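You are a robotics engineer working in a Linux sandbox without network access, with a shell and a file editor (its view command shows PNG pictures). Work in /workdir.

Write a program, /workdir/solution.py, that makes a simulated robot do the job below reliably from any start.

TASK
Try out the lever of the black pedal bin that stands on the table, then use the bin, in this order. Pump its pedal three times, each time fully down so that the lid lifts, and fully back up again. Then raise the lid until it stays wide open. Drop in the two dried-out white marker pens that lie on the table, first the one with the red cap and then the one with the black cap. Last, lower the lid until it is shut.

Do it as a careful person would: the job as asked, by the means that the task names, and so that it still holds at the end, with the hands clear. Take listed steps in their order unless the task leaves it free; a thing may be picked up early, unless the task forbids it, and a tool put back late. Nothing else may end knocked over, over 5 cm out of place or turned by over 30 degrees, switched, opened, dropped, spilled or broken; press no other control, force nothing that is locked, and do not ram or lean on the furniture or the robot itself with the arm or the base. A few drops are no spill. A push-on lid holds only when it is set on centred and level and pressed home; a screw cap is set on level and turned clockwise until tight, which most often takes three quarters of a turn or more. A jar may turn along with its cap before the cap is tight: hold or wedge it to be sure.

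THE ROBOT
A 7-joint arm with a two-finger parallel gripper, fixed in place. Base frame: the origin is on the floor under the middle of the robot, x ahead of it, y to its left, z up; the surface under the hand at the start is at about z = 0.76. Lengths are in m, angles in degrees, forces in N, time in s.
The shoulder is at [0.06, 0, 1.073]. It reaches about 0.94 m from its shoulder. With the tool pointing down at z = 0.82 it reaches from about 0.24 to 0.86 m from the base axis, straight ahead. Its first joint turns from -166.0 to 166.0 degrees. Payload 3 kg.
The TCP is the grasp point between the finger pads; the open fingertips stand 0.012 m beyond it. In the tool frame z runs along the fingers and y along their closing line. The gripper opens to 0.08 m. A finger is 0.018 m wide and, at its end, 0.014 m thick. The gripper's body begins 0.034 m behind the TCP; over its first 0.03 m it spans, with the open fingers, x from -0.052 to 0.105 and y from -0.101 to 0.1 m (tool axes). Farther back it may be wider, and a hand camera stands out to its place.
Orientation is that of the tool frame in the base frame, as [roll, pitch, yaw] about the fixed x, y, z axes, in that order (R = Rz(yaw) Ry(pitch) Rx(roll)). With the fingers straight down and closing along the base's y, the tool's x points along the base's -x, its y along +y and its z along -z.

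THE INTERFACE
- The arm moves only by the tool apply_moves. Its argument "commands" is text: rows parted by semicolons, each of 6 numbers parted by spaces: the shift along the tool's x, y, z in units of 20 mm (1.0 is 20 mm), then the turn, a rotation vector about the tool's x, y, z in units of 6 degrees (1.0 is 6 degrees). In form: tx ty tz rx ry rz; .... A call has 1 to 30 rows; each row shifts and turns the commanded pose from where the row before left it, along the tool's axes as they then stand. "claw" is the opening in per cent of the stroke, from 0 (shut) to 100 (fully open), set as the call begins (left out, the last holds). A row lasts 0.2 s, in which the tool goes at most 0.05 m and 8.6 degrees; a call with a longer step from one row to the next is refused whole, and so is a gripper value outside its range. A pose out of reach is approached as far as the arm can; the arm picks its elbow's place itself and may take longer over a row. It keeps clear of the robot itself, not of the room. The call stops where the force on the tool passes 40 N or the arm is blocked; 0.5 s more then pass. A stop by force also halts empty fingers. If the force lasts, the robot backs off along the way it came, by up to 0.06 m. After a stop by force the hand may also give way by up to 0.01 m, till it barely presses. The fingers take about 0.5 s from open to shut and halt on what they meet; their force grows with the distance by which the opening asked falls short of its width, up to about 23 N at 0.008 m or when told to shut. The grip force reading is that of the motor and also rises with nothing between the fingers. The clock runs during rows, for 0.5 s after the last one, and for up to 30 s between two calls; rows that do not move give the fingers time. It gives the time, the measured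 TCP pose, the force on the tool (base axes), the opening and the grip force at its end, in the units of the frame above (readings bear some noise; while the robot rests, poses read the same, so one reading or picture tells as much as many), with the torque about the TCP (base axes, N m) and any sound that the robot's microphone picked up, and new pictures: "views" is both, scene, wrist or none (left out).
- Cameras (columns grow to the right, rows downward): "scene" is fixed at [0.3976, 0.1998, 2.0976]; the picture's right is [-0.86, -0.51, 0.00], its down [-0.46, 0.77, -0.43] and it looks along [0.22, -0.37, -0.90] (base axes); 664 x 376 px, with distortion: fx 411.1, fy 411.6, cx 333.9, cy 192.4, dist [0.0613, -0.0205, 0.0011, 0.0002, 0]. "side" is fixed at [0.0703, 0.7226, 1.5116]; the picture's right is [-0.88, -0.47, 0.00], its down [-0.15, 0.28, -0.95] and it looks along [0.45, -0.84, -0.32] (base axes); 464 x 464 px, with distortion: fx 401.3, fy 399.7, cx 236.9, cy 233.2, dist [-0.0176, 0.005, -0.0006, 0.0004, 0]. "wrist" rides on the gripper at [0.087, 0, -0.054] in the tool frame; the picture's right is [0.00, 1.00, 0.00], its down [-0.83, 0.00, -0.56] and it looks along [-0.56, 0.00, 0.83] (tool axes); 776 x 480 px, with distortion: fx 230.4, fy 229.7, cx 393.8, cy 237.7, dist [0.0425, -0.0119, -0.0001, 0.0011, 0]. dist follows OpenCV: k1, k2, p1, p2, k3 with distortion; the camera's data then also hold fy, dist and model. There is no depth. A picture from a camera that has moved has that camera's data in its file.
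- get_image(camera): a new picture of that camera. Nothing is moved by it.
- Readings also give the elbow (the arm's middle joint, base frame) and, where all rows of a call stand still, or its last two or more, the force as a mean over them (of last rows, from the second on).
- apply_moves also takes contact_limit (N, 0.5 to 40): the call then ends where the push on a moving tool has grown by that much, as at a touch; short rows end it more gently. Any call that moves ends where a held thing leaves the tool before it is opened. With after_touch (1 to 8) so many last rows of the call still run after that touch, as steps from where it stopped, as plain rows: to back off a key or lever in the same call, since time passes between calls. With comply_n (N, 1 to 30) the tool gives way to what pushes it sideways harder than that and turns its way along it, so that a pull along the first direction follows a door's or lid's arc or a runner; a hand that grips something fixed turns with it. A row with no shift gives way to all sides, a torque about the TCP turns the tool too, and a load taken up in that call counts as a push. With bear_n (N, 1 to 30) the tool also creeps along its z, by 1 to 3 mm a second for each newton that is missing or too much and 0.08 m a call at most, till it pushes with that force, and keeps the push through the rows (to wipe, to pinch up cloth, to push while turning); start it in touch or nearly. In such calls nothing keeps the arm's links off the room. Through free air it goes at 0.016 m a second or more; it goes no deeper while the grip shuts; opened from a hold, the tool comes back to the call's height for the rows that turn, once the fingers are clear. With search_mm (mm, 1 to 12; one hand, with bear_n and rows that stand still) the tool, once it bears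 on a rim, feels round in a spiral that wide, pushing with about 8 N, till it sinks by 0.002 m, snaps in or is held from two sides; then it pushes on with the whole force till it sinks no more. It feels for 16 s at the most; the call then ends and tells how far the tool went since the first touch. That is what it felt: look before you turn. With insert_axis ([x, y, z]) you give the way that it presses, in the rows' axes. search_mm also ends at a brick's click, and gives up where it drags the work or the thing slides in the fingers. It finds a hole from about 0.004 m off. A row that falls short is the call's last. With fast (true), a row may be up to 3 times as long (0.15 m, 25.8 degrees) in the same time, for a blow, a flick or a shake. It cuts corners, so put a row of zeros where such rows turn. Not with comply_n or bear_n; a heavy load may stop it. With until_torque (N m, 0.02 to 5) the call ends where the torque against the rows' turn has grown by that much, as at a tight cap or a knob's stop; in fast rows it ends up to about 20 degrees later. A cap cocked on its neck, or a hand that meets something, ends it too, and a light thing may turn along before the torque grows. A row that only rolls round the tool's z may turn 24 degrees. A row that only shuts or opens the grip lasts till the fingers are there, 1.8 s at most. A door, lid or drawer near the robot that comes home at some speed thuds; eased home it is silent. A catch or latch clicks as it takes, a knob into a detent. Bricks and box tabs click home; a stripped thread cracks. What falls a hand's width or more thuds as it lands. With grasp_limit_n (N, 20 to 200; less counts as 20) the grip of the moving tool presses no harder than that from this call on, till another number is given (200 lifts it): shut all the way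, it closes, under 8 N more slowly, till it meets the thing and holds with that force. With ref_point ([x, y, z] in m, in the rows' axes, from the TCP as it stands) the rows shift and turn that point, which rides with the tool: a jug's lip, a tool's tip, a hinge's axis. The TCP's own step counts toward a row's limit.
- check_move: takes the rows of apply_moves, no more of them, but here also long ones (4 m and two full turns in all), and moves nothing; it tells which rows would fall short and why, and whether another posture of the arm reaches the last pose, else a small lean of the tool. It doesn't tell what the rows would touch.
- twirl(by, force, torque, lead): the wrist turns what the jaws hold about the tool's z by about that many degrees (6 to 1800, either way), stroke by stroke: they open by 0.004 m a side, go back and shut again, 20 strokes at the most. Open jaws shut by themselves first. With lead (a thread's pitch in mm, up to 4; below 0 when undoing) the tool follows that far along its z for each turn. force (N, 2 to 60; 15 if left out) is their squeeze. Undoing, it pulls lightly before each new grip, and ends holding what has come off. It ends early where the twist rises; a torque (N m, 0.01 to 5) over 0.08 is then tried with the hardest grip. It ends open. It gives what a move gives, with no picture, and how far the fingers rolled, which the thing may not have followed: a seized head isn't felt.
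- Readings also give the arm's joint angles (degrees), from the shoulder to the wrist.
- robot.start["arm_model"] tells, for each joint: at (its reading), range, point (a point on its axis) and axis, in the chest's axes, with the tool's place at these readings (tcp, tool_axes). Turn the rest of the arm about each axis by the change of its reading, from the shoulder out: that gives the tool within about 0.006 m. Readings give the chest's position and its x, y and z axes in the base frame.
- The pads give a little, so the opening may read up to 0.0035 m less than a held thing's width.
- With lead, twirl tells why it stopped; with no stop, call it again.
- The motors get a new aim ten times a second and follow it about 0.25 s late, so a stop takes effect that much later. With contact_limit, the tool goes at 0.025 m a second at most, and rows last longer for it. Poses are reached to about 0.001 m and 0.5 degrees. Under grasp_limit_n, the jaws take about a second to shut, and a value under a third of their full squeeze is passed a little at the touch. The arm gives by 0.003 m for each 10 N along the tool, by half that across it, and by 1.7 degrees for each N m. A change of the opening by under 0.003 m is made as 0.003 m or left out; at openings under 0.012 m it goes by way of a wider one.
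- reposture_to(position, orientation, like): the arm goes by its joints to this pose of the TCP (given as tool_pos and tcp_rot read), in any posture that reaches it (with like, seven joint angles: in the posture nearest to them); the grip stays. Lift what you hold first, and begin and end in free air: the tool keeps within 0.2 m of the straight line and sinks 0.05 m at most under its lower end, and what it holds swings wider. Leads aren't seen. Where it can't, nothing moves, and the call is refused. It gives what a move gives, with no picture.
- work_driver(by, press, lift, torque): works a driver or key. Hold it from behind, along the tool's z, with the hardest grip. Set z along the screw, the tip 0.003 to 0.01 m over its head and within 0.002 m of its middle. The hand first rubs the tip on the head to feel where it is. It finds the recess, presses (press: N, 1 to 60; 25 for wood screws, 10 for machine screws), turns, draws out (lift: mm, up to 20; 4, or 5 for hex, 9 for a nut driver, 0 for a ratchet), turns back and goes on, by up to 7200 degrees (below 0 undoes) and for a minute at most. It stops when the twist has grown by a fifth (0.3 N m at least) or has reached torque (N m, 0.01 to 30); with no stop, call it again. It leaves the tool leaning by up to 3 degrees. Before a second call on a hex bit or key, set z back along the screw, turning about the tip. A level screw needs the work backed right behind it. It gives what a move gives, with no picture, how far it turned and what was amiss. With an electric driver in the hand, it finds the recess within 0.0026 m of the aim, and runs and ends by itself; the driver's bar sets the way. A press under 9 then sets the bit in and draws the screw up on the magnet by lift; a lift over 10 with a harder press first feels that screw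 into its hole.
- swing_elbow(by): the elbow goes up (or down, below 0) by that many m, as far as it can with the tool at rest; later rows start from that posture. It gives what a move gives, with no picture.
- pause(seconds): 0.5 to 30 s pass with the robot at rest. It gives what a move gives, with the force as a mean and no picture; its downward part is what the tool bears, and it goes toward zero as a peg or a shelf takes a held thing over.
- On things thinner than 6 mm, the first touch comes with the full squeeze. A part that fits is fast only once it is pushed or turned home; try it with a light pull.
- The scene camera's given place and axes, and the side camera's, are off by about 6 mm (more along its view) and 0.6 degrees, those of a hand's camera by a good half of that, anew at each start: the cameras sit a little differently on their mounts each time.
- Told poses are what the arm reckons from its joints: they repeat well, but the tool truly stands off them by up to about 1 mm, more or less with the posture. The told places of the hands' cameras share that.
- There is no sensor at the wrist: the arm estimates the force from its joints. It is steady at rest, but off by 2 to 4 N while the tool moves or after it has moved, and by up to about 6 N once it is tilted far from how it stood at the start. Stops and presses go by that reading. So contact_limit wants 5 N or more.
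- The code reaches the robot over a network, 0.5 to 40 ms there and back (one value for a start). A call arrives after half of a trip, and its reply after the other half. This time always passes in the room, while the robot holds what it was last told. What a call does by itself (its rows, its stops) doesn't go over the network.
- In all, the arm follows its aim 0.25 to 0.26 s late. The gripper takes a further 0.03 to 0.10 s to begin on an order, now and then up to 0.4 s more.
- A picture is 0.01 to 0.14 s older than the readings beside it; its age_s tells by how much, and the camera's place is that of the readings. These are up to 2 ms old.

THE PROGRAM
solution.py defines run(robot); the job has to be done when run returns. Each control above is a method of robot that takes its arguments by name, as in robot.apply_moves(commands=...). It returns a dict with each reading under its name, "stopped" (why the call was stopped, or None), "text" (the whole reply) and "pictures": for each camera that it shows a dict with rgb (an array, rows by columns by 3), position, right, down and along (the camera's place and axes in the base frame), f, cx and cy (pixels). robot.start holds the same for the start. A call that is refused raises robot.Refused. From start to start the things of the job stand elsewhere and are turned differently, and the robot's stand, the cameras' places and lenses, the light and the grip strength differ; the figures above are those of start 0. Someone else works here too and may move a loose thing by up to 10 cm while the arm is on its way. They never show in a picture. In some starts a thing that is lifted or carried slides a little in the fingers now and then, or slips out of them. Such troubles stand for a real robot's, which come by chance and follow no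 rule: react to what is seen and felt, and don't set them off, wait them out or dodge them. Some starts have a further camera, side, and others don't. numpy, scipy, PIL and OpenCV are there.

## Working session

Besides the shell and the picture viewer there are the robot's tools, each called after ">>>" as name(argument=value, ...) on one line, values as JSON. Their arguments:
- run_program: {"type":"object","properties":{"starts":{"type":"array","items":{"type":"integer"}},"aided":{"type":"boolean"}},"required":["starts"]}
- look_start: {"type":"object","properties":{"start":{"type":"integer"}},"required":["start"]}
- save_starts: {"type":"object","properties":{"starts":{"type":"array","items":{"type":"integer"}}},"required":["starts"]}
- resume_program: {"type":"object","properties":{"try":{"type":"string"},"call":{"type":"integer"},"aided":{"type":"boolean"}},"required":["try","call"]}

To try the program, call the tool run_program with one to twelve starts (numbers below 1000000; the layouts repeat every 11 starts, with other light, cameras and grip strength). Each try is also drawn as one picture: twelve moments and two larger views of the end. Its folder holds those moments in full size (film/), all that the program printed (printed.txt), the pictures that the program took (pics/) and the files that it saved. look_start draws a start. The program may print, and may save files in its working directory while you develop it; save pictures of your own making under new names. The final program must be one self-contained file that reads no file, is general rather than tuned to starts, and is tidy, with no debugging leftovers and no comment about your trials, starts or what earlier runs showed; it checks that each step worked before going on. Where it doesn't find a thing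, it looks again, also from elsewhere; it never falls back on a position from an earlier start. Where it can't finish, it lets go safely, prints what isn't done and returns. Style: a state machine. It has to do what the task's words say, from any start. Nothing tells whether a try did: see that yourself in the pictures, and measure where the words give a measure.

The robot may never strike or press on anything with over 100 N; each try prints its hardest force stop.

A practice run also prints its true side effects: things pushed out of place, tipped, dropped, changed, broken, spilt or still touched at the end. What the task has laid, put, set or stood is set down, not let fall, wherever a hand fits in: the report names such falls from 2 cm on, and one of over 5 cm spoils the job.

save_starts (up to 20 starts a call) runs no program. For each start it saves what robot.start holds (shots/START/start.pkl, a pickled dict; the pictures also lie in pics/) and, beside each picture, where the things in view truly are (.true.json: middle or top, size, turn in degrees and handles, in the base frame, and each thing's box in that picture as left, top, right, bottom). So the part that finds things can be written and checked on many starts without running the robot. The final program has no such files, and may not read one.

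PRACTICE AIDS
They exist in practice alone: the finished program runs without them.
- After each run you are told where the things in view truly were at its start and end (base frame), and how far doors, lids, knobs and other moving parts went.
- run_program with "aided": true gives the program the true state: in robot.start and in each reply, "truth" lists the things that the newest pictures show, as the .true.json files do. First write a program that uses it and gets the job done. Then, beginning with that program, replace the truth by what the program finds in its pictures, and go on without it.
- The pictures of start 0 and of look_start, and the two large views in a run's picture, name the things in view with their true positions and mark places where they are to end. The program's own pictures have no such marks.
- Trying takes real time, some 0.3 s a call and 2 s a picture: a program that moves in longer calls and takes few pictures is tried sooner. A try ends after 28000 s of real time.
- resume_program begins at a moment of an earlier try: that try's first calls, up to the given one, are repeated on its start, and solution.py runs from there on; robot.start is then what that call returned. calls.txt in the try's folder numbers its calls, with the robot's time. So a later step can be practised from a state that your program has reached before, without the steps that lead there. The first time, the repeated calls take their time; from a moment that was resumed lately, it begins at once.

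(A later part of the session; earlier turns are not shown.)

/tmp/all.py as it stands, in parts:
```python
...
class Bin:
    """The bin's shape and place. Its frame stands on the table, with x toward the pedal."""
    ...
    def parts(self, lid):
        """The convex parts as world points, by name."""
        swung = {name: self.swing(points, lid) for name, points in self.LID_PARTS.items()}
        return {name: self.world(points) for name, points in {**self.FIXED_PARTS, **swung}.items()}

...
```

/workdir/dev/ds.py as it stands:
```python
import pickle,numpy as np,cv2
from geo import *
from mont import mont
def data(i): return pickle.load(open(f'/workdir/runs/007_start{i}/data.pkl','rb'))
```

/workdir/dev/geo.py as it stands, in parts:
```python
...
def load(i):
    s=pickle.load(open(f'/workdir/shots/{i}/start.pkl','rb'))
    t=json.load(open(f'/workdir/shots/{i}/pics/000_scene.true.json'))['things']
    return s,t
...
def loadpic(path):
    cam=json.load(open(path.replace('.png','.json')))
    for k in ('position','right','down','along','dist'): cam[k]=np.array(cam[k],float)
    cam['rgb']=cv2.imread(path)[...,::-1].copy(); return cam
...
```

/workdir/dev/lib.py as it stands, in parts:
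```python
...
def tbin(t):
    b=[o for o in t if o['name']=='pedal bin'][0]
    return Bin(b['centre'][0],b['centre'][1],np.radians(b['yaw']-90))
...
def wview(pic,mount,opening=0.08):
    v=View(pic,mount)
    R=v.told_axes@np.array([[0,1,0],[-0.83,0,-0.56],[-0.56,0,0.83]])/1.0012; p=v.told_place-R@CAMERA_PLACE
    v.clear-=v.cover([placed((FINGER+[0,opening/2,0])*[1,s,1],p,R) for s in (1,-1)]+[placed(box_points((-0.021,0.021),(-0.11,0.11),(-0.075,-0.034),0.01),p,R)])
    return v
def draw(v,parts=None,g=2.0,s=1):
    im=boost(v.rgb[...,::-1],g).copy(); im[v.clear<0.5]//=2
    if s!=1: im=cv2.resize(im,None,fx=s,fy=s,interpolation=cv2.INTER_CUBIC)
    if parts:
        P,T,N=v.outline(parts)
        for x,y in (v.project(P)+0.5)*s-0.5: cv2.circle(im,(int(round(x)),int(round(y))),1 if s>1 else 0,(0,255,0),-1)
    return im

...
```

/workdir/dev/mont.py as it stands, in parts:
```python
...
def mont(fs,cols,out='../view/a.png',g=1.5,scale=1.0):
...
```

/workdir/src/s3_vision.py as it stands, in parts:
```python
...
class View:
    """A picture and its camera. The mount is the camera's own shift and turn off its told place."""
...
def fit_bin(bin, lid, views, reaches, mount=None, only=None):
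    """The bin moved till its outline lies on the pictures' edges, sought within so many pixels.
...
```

View /workdir/view/a.png

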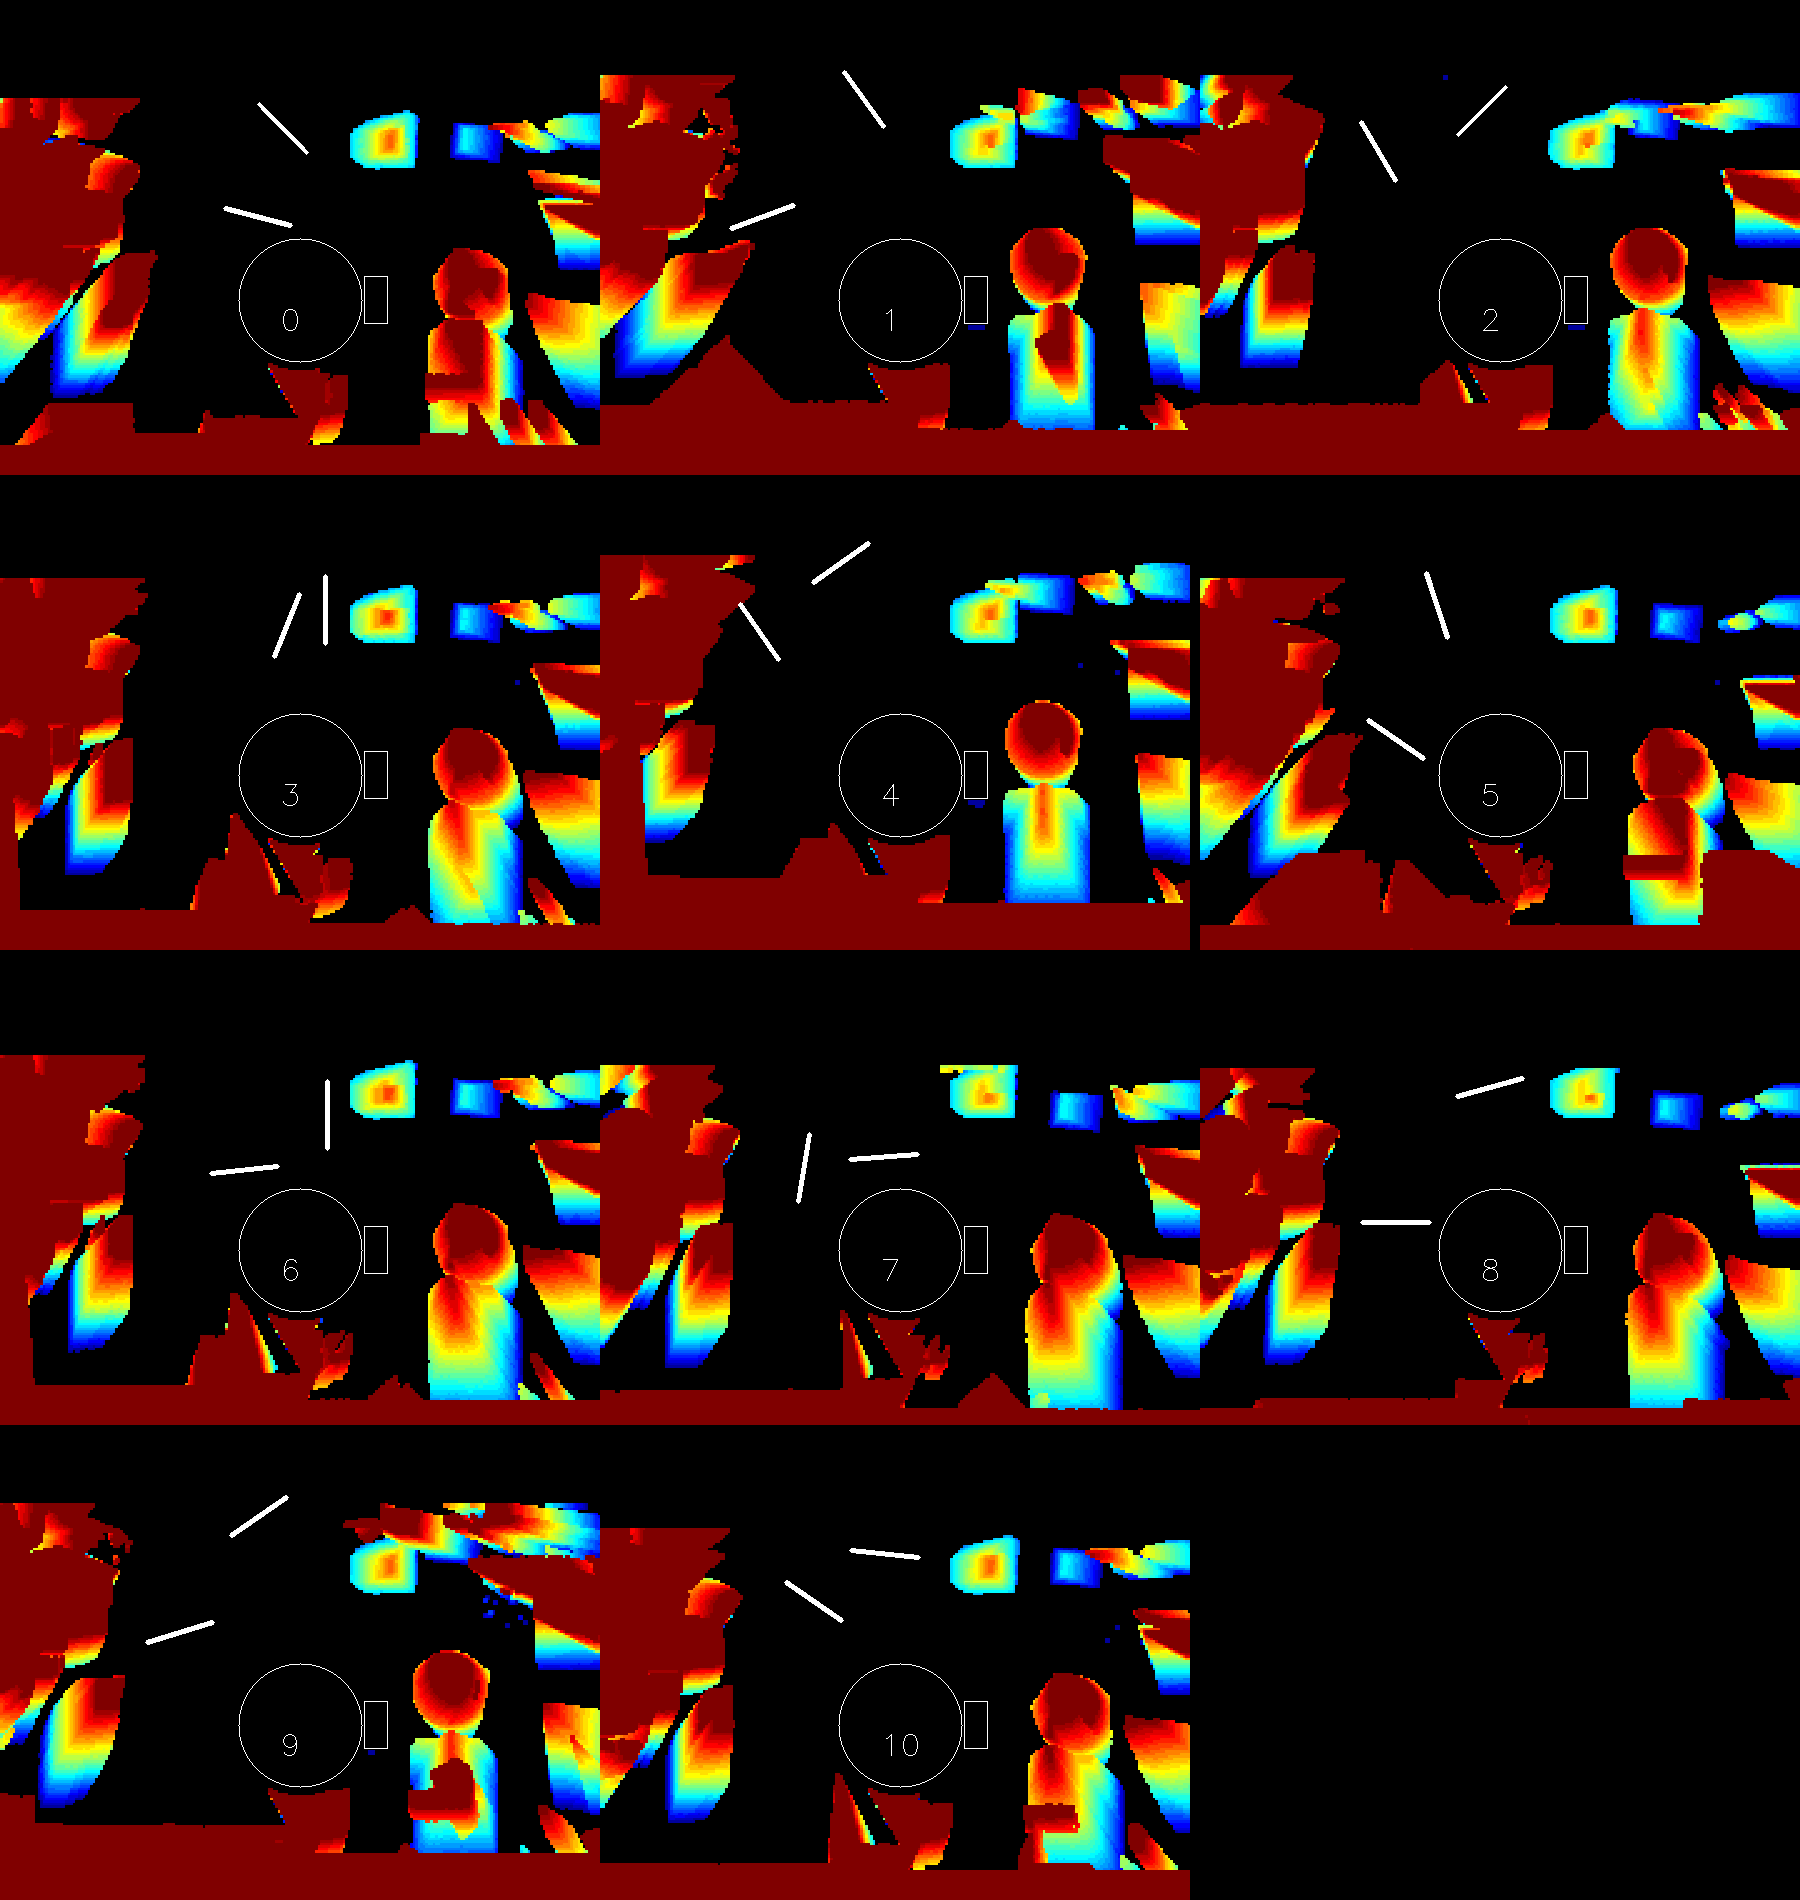

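```bash
cd /workdir && cat runs/005_start0/printed.txt | cut -c1-260 | head -70; ls runs/005_start0/pics runs/004_start0/pics | grep png | tr '\n' ' '; cat dev/ex4.py
```

```text
rep t 3.2 p [0.6545, 0.1557, 1.161] rot [-90.0, 0.0, -127.1] F [3.0, 0.1, 0.6] w 0.08 q [-2.3, 2.7, 33.0, 125.3, -105.0, 73.5, 39.4] stop None
time: 3.2
tool_pos: [0.6545, 0.1557, 1.161]
tcp_rot: [-90.0, 0.0, -127.1]
force: [3.0, 0.1, 0.6]
wrist_torque: [0.26, 0.12, -0.25]
width: 0.08
finger_force: 0.1
joint angles: [-2.3, 2.7, 33.0, 125.3, -105.0, 73.5, 39.4]
elbow: [0.146, 0.042, 1.3851]
chest position: [0.0001, 0.0, 1.0732]
chest axes: [[1.0, 0.0001, 0.0], [-0.0001, 1.0, 0.0], [0.0, 0.0, 1.0]]
pre t 4.1 p [0.6936, 0.125, 1.1116] rot [-89.9, 0.1, -127.1] F [1.9, 2.1, 0.2] w 0.0363 q [-3.6, 11.3, 30.1, 122.5, -112.6, 74.2, 44.3] stop None
in t 6.7 p [0.7347, 0.0944, 1.1107] rot [-90.0, 0.1, -127.1] F [0.6, 2.1, -0.7] w 0.0363 q [-5.5, 15.5, 27.4, 117.0, -116.7, 70.7, 43.5] stop None
cage t 8.1 p [0.7346, 0.0943, 1.1107] rot [-90.0, 0.1, -126.6] F [0.4, 2.4, -1.5] w 0.0133 q [-5.6, 15.2, 27.4, 117.3, -117.1, 70.2, 43.7] stop None
3 t 8.9 p [0.7338, 0.0954, 1.1243] rot [-92.0, 1.9, -127.1] F [2.2, 1.7, -2.6] w 0.0133 q [-6.2, 13.6, 27.8, 116.5, -114.0, 67.8, 42.9] stop None
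     ({'pedal': -0.0, 'pedal bin lid': 1.4, 'pedal bin': [0.754, -0.05, 0.932]}, [])
6 t 9.8 p [0.7342, 0.0934, 1.1394] rot [-93.7, 5.1, -127.2] F [2.1, 2.8, -1.3] w 0.0133 q [-7.1, 11.7, 27.9, 115.9, -111.6, 64.7, 43.6] stop None
     ({'pedal': -0.0, 'pedal bin lid': 4.6, 'pedal bin': [0.754, -0.05, 0.932]}, [])
12 t 10.8 p [0.7335, 0.0887, 1.1673] rot [-97.1, 9.2, -127.7] F [3.1, 1.7, -2.7] w 0.0133 q [-8.6, 8.4, 27.7, 114.7, -106.5, 59.2, 42.7] stop None
     ({'pedal': -0.0, 'pedal bin lid': 10.6, 'pedal bin': [0.754, -0.05, 0.932]}, [])
20 t 11.9 p [0.7337, 0.0779, 1.2036] rot [-102.4, 16.0, -128.9] F [2.5, 3.8, -2.4] w 0.0133 q [-10.8, 4.6, 26.8, 112.7, -98.6, 51.3, 41.3] stop None
     ({'pedal': -0.0, 'pedal bin lid': 18.6, 'pedal bin': [0.754, -0.05, 0.932]}, [])
28 t 13.1 p [0.7342, 0.0622, 1.2369] rot [-107.7, 22.1, -130.1] F [2.1, 2.7, -2.9] w 0.0133 q [-13.1, 1.6, 25.1, 110.9, -90.2, 43.3, 38.4] stop None
     ({'pedal': -0.0, 'pedal bin lid': 26.4, 'pedal bin': [0.754, -0.05, 0.932]}, [])
36 t 14.2 p [0.7339, 0.0411, 1.27] rot [-113.8, 28.2, -133.1] F [2.5, 2.8, -3.3] w 0.0133 q [-15.0, -0.8, 22.9, 109.0, -79.1, 37.0, 33.4] stop None
     ({'pedal': -0.0, 'pedal bin lid': 34.8, 'pedal bin': [0.754, -0.05, 0.932]}, [])
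44 t 15.4 p [0.7346, 0.0188, 1.2976] rot [-120.0, 33.4, -136.3] F [2.7, 2.8, -3.2] w 0.0133 q [-16.5, -2.2, 20.5, 107.5, -67.1, 31.7, 26.6] stop None
     ({'pedal': -0.0, 'pedal bin lid': 42.3, 'pedal bin': [0.754, -0.05, 0.932]}, [])
52 t 16.6 p [0.7331, -0.0106, 1.3229] rot [-128.0, 39.3, -141.0] F [1.8, 3.0, -2.1] w 0.0133 q [-17.6, -3.4, 17.4, 106.6, -51.3, 27.0, 17.3] stop None
     ({'pedal': -0.0, 'pedal bin lid': 50.5, 'pedal bin': [0.754, -0.05, 0.932]}, [])
60 t 17.7 p [0.7346, -0.0413, 1.344] rot [-135.9, 43.5, -146.1] F [2.5, 3.0, -2.2] w 0.0133 q [-17.8, -3.4, 14.4, 104.9, -35.3, 25.2, 6.3] stop None
     ({'pedal': -0.0, 'pedal bin lid': 58.4, 'pedal bin': [0.754, -0.05, 0.932]}, [])
68 t 18.9 p [0.7334, -0.0766, 1.3595] rot [-146.3, 47.9, -153.9] F [4.4, 4.0, -1.1] w 0.0133 q [-17.6, -3.1, 11.1, 103.2, -17.6, 25.2, -4.9] stop None
     ({'pedal': -0.0, 'pedal bin lid': 66.6, 'pedal bin': [0.754, -0.05, 0.932]}, [])
74 t 19.9 p [0.734, -0.1018, 1.3698] rot [-154.6, 50.3, -159.9] F [2.6, 3.2, -1.7] w 0.0133 q [-17.6, -2.2, 9.0, 100.6, -5.0, 27.0, -13.1] stop None
     ({'pedal': -0.0, 'pedal bin lid': 72.4, 'pedal bin': [0.754, -0.05, 0.932]}, [])
80 t 20.9 p [0.7337, -0.1302, 1.3748] rot [-163.7, 51.8, -167.0] F [2.7, 2.1, -1.7] w 0.0133 q [-18.3, -1.1, 7.1, 97.8, 6.4, 29.9, -20.1] stop None
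     ({'pedal': -0.0, 'pedal bin lid': 78.5, 'pedal bin': [0.754, -0.05, 0.932]}, [])
84 t 21.8 p [0.7345, -0.1485, 1.378] rot [-169.9, 52.7, -171.9] F [1.1, 0.9, -1.5] w 0.0133 q [-19.1, 0.0, 6.0, 95.6, 12.9, 32.0, -23.7] stop None
     ({'pedal': -0.0, 'pedal bin lid': 82.5, 'pedal bin': [0.754, -0.05, 0.932]}, [])
88 t 22.8 p [0.7338, -0.1673, 1.3783] rot [-176.2, 52.9, -177.0] F [1.0, 2.8, -1.7] w 0.0133 q [-20.1, 1.1, 5.0, 93.5, 18.9, 34.6, -26.8] stop None
     ({'pedal': -0.0, 'pedal bin lid': 86.5, 'pedal bin': [0.754, -0.05, 0.932]}, [])
91 t 23.5 p [0.7342, -0.1816, 1.3794] rot [177.7, 53.0, 178.3] F [2.3, 1.5, -1.7] w 0.0133 q [-21.0, 2.3, 4.2, 91.4, 23.9, 37.2, -28.9] stop None
     ({'pedal': -0.0, 'pedal bin lid': 89.8, 'pedal bin': [0.754, -0.05, 0.932]}, [])
94 t 24.3 p [0.7338, -0.1957, 1.3787] rot [173.5, 52.8, 174.5] F [2.5, 1.2, -1.3] w 0.0133 q [-21.9, 3.2, 3.5, 89.9, 27.0, 38.9, -29.9] stop None
     ({'pedal': -0.0, 'pedal bin lid': 93.2, 'pedal bin': [0.754, -0.05, 0.932]}, [])
96 t 25.0 p [0.7337, -0.2035, 1.3775] rot [170.0, 52.5, 172.4] F [0.4, 5.2, -0.8] w 0.0137 q [-22.7, 4.0, 3.2, 88.7, 30.2, 40.9, -31.6] stop None
     ({'pedal': -0.0, 'pedal bin lid': 94.0, 'pedal bin': [0.754, -0.05, 0.932]}, [])
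({'pedal': -0.0, 'pedal bin lid': 94.0, 'pedal bin': [0.754, -0.05, 0.932]}, [])
out t 28.1 p [0.6701, -0.1994, 1.4257] rot [173.7, 53.0, 174.7] F [2.9, -0.6, -1.5] w 0.048 q [-23.2, -6.1, 1.6, 94.1, 28.0, 44.9, -30.9] stop None
({'pedal': -0.0, 'pedal bin lid': 94.0, 'pedal bin': [0.754, -0.05, 0.932]}, [])
look t 35.7 p [0.6812, -0.0023, 1.233] rot [-173.6, -16.6, 174.3] F [0.8, 0.5, -0.9] w 0.048 q [-9.5, 34.0, 21.5, 44.7, -15.7, 120.4, 9.3] stop None
({'pedal': -0.0, 'pedal bin lid': 94.0, 'pedal bin': [0.754, -0.05, 0.932]}, [])
look t 36.8 p [0.6897, -0.0034, 1.2277] rot [-173.6, -18.0, 174.3] F [0.8, 0.3, 0.0] w 0.048 q [-4.8, 43.9, 19.3, 27.5, -18.2, 128.4, 7.1] stop None
({'pedal': -0.0, 'pedal bin lid': 94.0, 'pedal bin': [0.754, -0.05, 0.932]}, [])
look t 39.5 p [0.5007, 0.0699, 1.2715] rot [-141.9, 33.1, -177.9] F [1.9, 2.4, -1.9] w 0.048 q [-19.1, -37.6, 33.5, 131.0, -27.1, 61.6, 31.0] stop None
({'pedal': -0.0, 'pedal bin lid': 94.0, 'pedal bin': [0.754, -0.05, 0.932]}, [])
in t 46.8 p [0.7333, -0.1964, 1.38] rot [173.2, 53.0, 174.6] F [2.1, -1.1, 0.3] w 0.048 q [10.1, 3.8, -30.0, 89.5, 31.1, 40.0, -32.3] stop None
91 t 48.8 p [0.7342, -0.1817, 1.379] rot [177.9, 53.1, 178.2] F [2.0, -0.6, -1.6] w 0.0133 q [11.6, 2.5, -29.2, 91.5, 26.0, 37.3, -30.0] stop None
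     ({'pedal': -0.0, 'pedal bin lid': 90.8, 'pedal bin': [0.754, -0.05, 0.932]}, [])
88 t 49.6 p [0.734, -0.1672, 1.3788] rot [-176.1, 53.1, -177.0] F [0.6, -0.7, -1.8] w 0.0133 q [12.9, 1.2, -28.4, 93.5, 20.1, 34.5, -27.4] stop None
     ({'pedal': -0.0, 'pedal bin lid': 88.0, 'pedal bin': [0.754, -0.05, 0.932]}, [])
85 t 50.3 p [0.7342, -0.1537, 1.3775] rot [-172.4, 52.7, -174.1] F [1.0, 0.2, -1.3] w 0.0133 q [13.8, 0.3, -27.6, 95.0, 15.2, 33.0, -24.5] stop None
     ({'pedal': -0.0, 'pedal bin lid': 85.0, 'pedal bin': [0.754, -0.05, 0.932]}, [])
82 t 51.0 p [0.7339, -0.1397, 1.3776] rot [-166.8, 52.0, -169.2] F [2.3, -1.1, -1.0] w 0.0133 q [14.6, -0.6, -26.6, 96.4, 9.3, 31.5, -22.0] stop None
     ({'pedal': -0.0, 'pedal bin lid': 82.0, 'pedal bin': [0.754, -0.05, 0.932]}, [])
78 t 52.0 p [0.7338, -0.1199, 1.3737] rot [-160.1, 51.5, -164.4] F [0.7, 0.6, -0.8] w 0.0133 q [15.3, -1.8, -25.0, 99.0, -0.1, 28.4, -16.0] stop None
     ({'pedal': -0.0, 'pedal bin lid': 77.9, 'pedal bin': [0.754, -0.05, 0.932]}, [])
72 t 52.9 p [0.7344, -0.0944, 1.3661] rot [-151.8, 49.6, -157.6] F [1.8, -0.7, -0.1] w 0.0133 q [15.7, -2.7, -23.0, 101.4, -11.4, 26.4, -9.4] stop None
000_scene.png 000_side.png 000_wrist.png 003_scene.png 003_wrist.png 004_side.png 005_scene.png 006_scene.png 007_scene.png 008_scene.png 009_scene.png 010_scene.png 011_scene.png 012_scene.png 013_scene.png 014_scene.png 015_scene.png 016_scene.png 017_scene.png 018_scene.png 019_side.png 020_wrist.png 021_scene.png 022_scene.png 023_scene.png 024_scene.png 025_scene.png 026_scene.png 027_scene.png 028_scene.png 029_scene.png 030_scene.png 032_scene.png 000_scene.png 000_side.png 000_wrist.png 002_scene.png 002_wrist.png 003_scene.png 003_wrist.png 004_side.png 005_scene.png 005_wrist.png 006_scene.png 006_wrist.png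 007_scene.png 007_wrist.png 008_scene.png 008_wrist.png 009_scene.png 009_wrist.png 010_scene.png 010_wrist.png 011_scene.png 011_wrist.png 012_scene.png 012_wrist.png 013_scene.png 013_wrist.png 014_scene.png 014_wrist.png 015_scene.png 015_wrist.png 016_scene.png 016_wrist.png 017_scene.png 017_wrist.png 018_scene.png 018_wrist.png 019_scene.png 019_wrist.png 020_scene.png 020_wrist.png 021_scene.png 021_wrist.png 022_scene.png 022_wrist.png 023_side.png 025_scene.png 025_wrist.png 026_scene.png 026_wrist.png 027_side.png 031_scene.png 031_wrist.png 032_scene.png 032_wrist.png 033_scene.png 033_wrist.png 039_scene.png 040_scene.png 041_scene.png 042_scene.png 043_scene.png 044_scene.png 045_scene.png 046_scene.png 047_scene.png 048_scene.png 049_scene.png 050_scene.png 051_scene.png 052_scene.png 053_scene.png 054_scene.png 055_scene.png 056_scene.png 059_scene.png 059_wrist.png H=np.array([-0.125,0,0.349])
def lidpose(th,back=0,phi=53,cs=-1):
    L=rv([0,-np.radians(th),0]); f=np.radians(phi)
    z=-np.array([np.cos(f),np.sin(f),0]); x=cs*np.array([np.sin(f),-np.cos(f),0])
    return H+L@(np.array([0.27,0.020,0.002])-back*z),L@frame(z,x)
def st(r):
    t=r['truth']; t=t['things'] if isinstance(t,dict) else t
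    return {o['name']:o.get('now',o['centre']) for o in t if 'pedal' in o['name']},r['text'].split('heard')[1:]
def run(robot):
    A=Arm(robot); c,B=truthbin(robot.start); W=lambda *v: c+B@np.array(v,float)
    def P(th,back=0): p,R=lidpose(th,back); return W(*p),B@R
    p,R=P(0,0.1); p=p+[0,0,0.05]
    A.r=robot.reposture_to(position=list(p),orientation=list(Rot.from_matrix(R).as_euler('xyz',degrees=True)),like=[-10,15,45,110,-110,70,40]); A.show('rep'); print(A.r['text'])
    A.go(*P(0,0.05),claw=45,views='both'); A.show('pre')
    A.go(*P(0),step=0.01,contact_limit=8,views='both'); A.show('in'); robot.get_image(camera='side')
    r=A.send([np.zeros(6)]*3,claw=16,views='both'); A.show('cage')
    for th in (3,6,12,20,28,36,44,52,60,68,74,80,84,88,91,94,96):
        r=A.go(*P(th),step=0.015,views='both'); A.show(th); print('    ',st(r))
    robot.get_image(camera='side')
    r=A.go(*P(94)); r=A.send([np.zeros(6)]*3,claw=60,views='both'); print(st(r))
    r=A.go(*P(94,0.08),views='both'); A.show('out'); print(st(r)); robot.get_image(camera='side')
    robot.pause(seconds=3)
    for e,t in (((0.06,0.14,0.55),(0,0,0.1)),((0.05,0.05,0.52),(0,0,0.1)),((0.15,0.35,0.5),(-0.05,0,0.4))):
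        p,R=look_pose(W(*e),W(*t),B@np.array([0,1,-0.6])); A.go(W(0.1,0.2,0.6),R) if e[0]==0.06 else None
        r=A.go(p,R,views='both'); A.show('look'); print(st(r))
    A.go(W(0.0,0.2,0.65),P(94)[1])
    A.go(*P(94,0.08)); A.go(*P(94),step=0.01,contact_limit=8); A.show('in'); A.send([np.zeros(6)]*3,claw=16)
    for th in (91,88,85,82,78,72,64,56,48,40,32,24,16,8,4,2,0,-1):
        r=A.go(*P(th),step=0.015 if th>5 else 0.003,views='scene'); A.show(th); print('    ',st(r))
    A.go(*P(0)); A.send([np.zeros(6)]*3,claw=60);r=A.go(*P(0,0.1),views='both'); print(st(r))
    pickle.dump(A.log,open('log.pkl','wb'))
```

```bash
cd /workdir && python3 - <<'E'
s=open('/workdir/src/s3_vision.py').read().rstrip()+'''


def lid_angle(bin, view):
    """The lid's angle in a picture, or None where the picture doesn't tell."""
    angles = np.radians(np.arange(0, 97))
    scores = []
    for angle in angles:
        support = view.support({name: points for name, points in bin.parts(angle).items()
                                if name in Bin.LID_PARTS})
        scores.append(support.sum() / (len(support) + 15))
    return angles, np.array(scores)


'''
open('/workdir/src/s3_vision.py','w').write(s)
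E
cd dev && cat > t7.py <<'E'
from lib import *
d=data(0); B=tbin(d['truth'])
M=pickle.load(open('mounts.pkl','rb'))
S=View(d['start']['scene'],np.zeros(6)); b=fit_bin(B,0,[S],(8,5,3,2)); print(b.pose-B.pose)
ims=[]
for f in ['004_start0/pics/%03d_scene.png'%k for k in (5,11,12,14,16,18)]+['005_start0/pics/%03d_scene.png'%k for k in (3,6,8,13,18,22,26,31,33,59)]+['005_start0/pics/%03d_wrist.png'%k for k in (2,26,31,33,59)]:
    p=loadpic('../runs/'+f)
    v=View(p,np.zeros(6)) if 'scene' in f else wview(p,M[0],0.048)
    bb=b if 'scene' in f else B
    a,s=lid_angle(bb,v); a=np.degrees(a).round(); pk=np.nonzero(s==ndimage.maximum_filter(s,9))[0]; pk=pk[np.argsort(-s[pk])][:4]
    print(f,[(int(a[k]),round(float(s[k]),2)) for k in pk])
    if f[-13:] in('018_scene.png','026_scene.png','026_wrist.png','033_wrist.png','031_wrist.png','059_wrist.png'): ims.append(draw(v,bb.parts(np.radians(a[pk[0]]))))
mont(ims,2)
E
python3 t7.py
```

```text
[ 0.00083778 -0.01009894  0.00420839]
004_start0/pics/005_scene.png [(1, 0.48), (13, 0.27), (25, 0.17), (68, 0.1)]
004_start0/pics/011_scene.png [(6, 0.53), (16, 0.29), (25, 0.19), (68, 0.1)]
004_start0/pics/012_scene.png [(14, 0.65), (5, 0.42), (70, 0.12), (83, 0.11)]
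004_start0/pics/014_scene.png [(31, 0.55), (3, 0.3), (42, 0.2), (67, 0.09)]
004_start0/pics/016_scene.png [(47, 0.61), (4, 0.3), (9, 0.29), (22, 0.17)]
004_start0/pics/018_scene.png [(63, 0.68), (0, 0.33), (57, 0.21), (22, 0.15)]
005_start0/pics/003_scene.png [(0, 0.43), (13, 0.23), (24, 0.18), (68, 0.1)]
005_start0/pics/006_scene.png [(1, 0.42), (15, 0.23), (25, 0.18), (68, 0.08)]
005_start0/pics/008_scene.png [(11, 0.51), (3, 0.35), (22, 0.32), (68, 0.12)]
005_start0/pics/013_scene.png [(50, 0.4), (39, 0.21), (16, 0.13), (0, 0.11)]
005_start0/pics/018_scene.png [(4, 0.21), (83, 0.15), (94, -0.01), (64, -0.01)]
005_start0/pics/022_scene.png [(4, 0.41), (94, 0.2), (71, 0.15), (41, 0.04)]
005_start0/pics/026_scene.png [(3, 0.4), (94, 0.32), (67, 0.11), (82, 0.11)]
005_start0/pics/031_scene.png [(94, 0.44), (89, 0.4), (4, 0.32), (10, 0.31)]
005_start0/pics/033_scene.png [(94, 0.49), (4, 0.42), (89, 0.42), (67, 0.1)]
005_start0/pics/059_scene.png [(0, 0.53), (13, 0.26), (25, 0.16), (68, 0.09)]
005_start0/pics/002_wrist.png [(0, 0.61), (7, 0.11), (31, 0.0), (63, -0.0)]
005_start0/pics/026_wrist.png [(94, 0.68), (28, 0.25), (23, 0.13), (37, 0.11)]
005_start0/pics/031_wrist.png [(91, 0.73), (0, 0.33), (10, 0.32), (53, 0.09)]
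005_start0/pics/033_wrist.png [(94, 0.7), (1, 0.34), (69, 0.19), (25, 0.03)]
005_start0/pics/059_wrist.png [(0, 0.48), (18, 0.07), (36, 0.02), (61, 0.02)]
```

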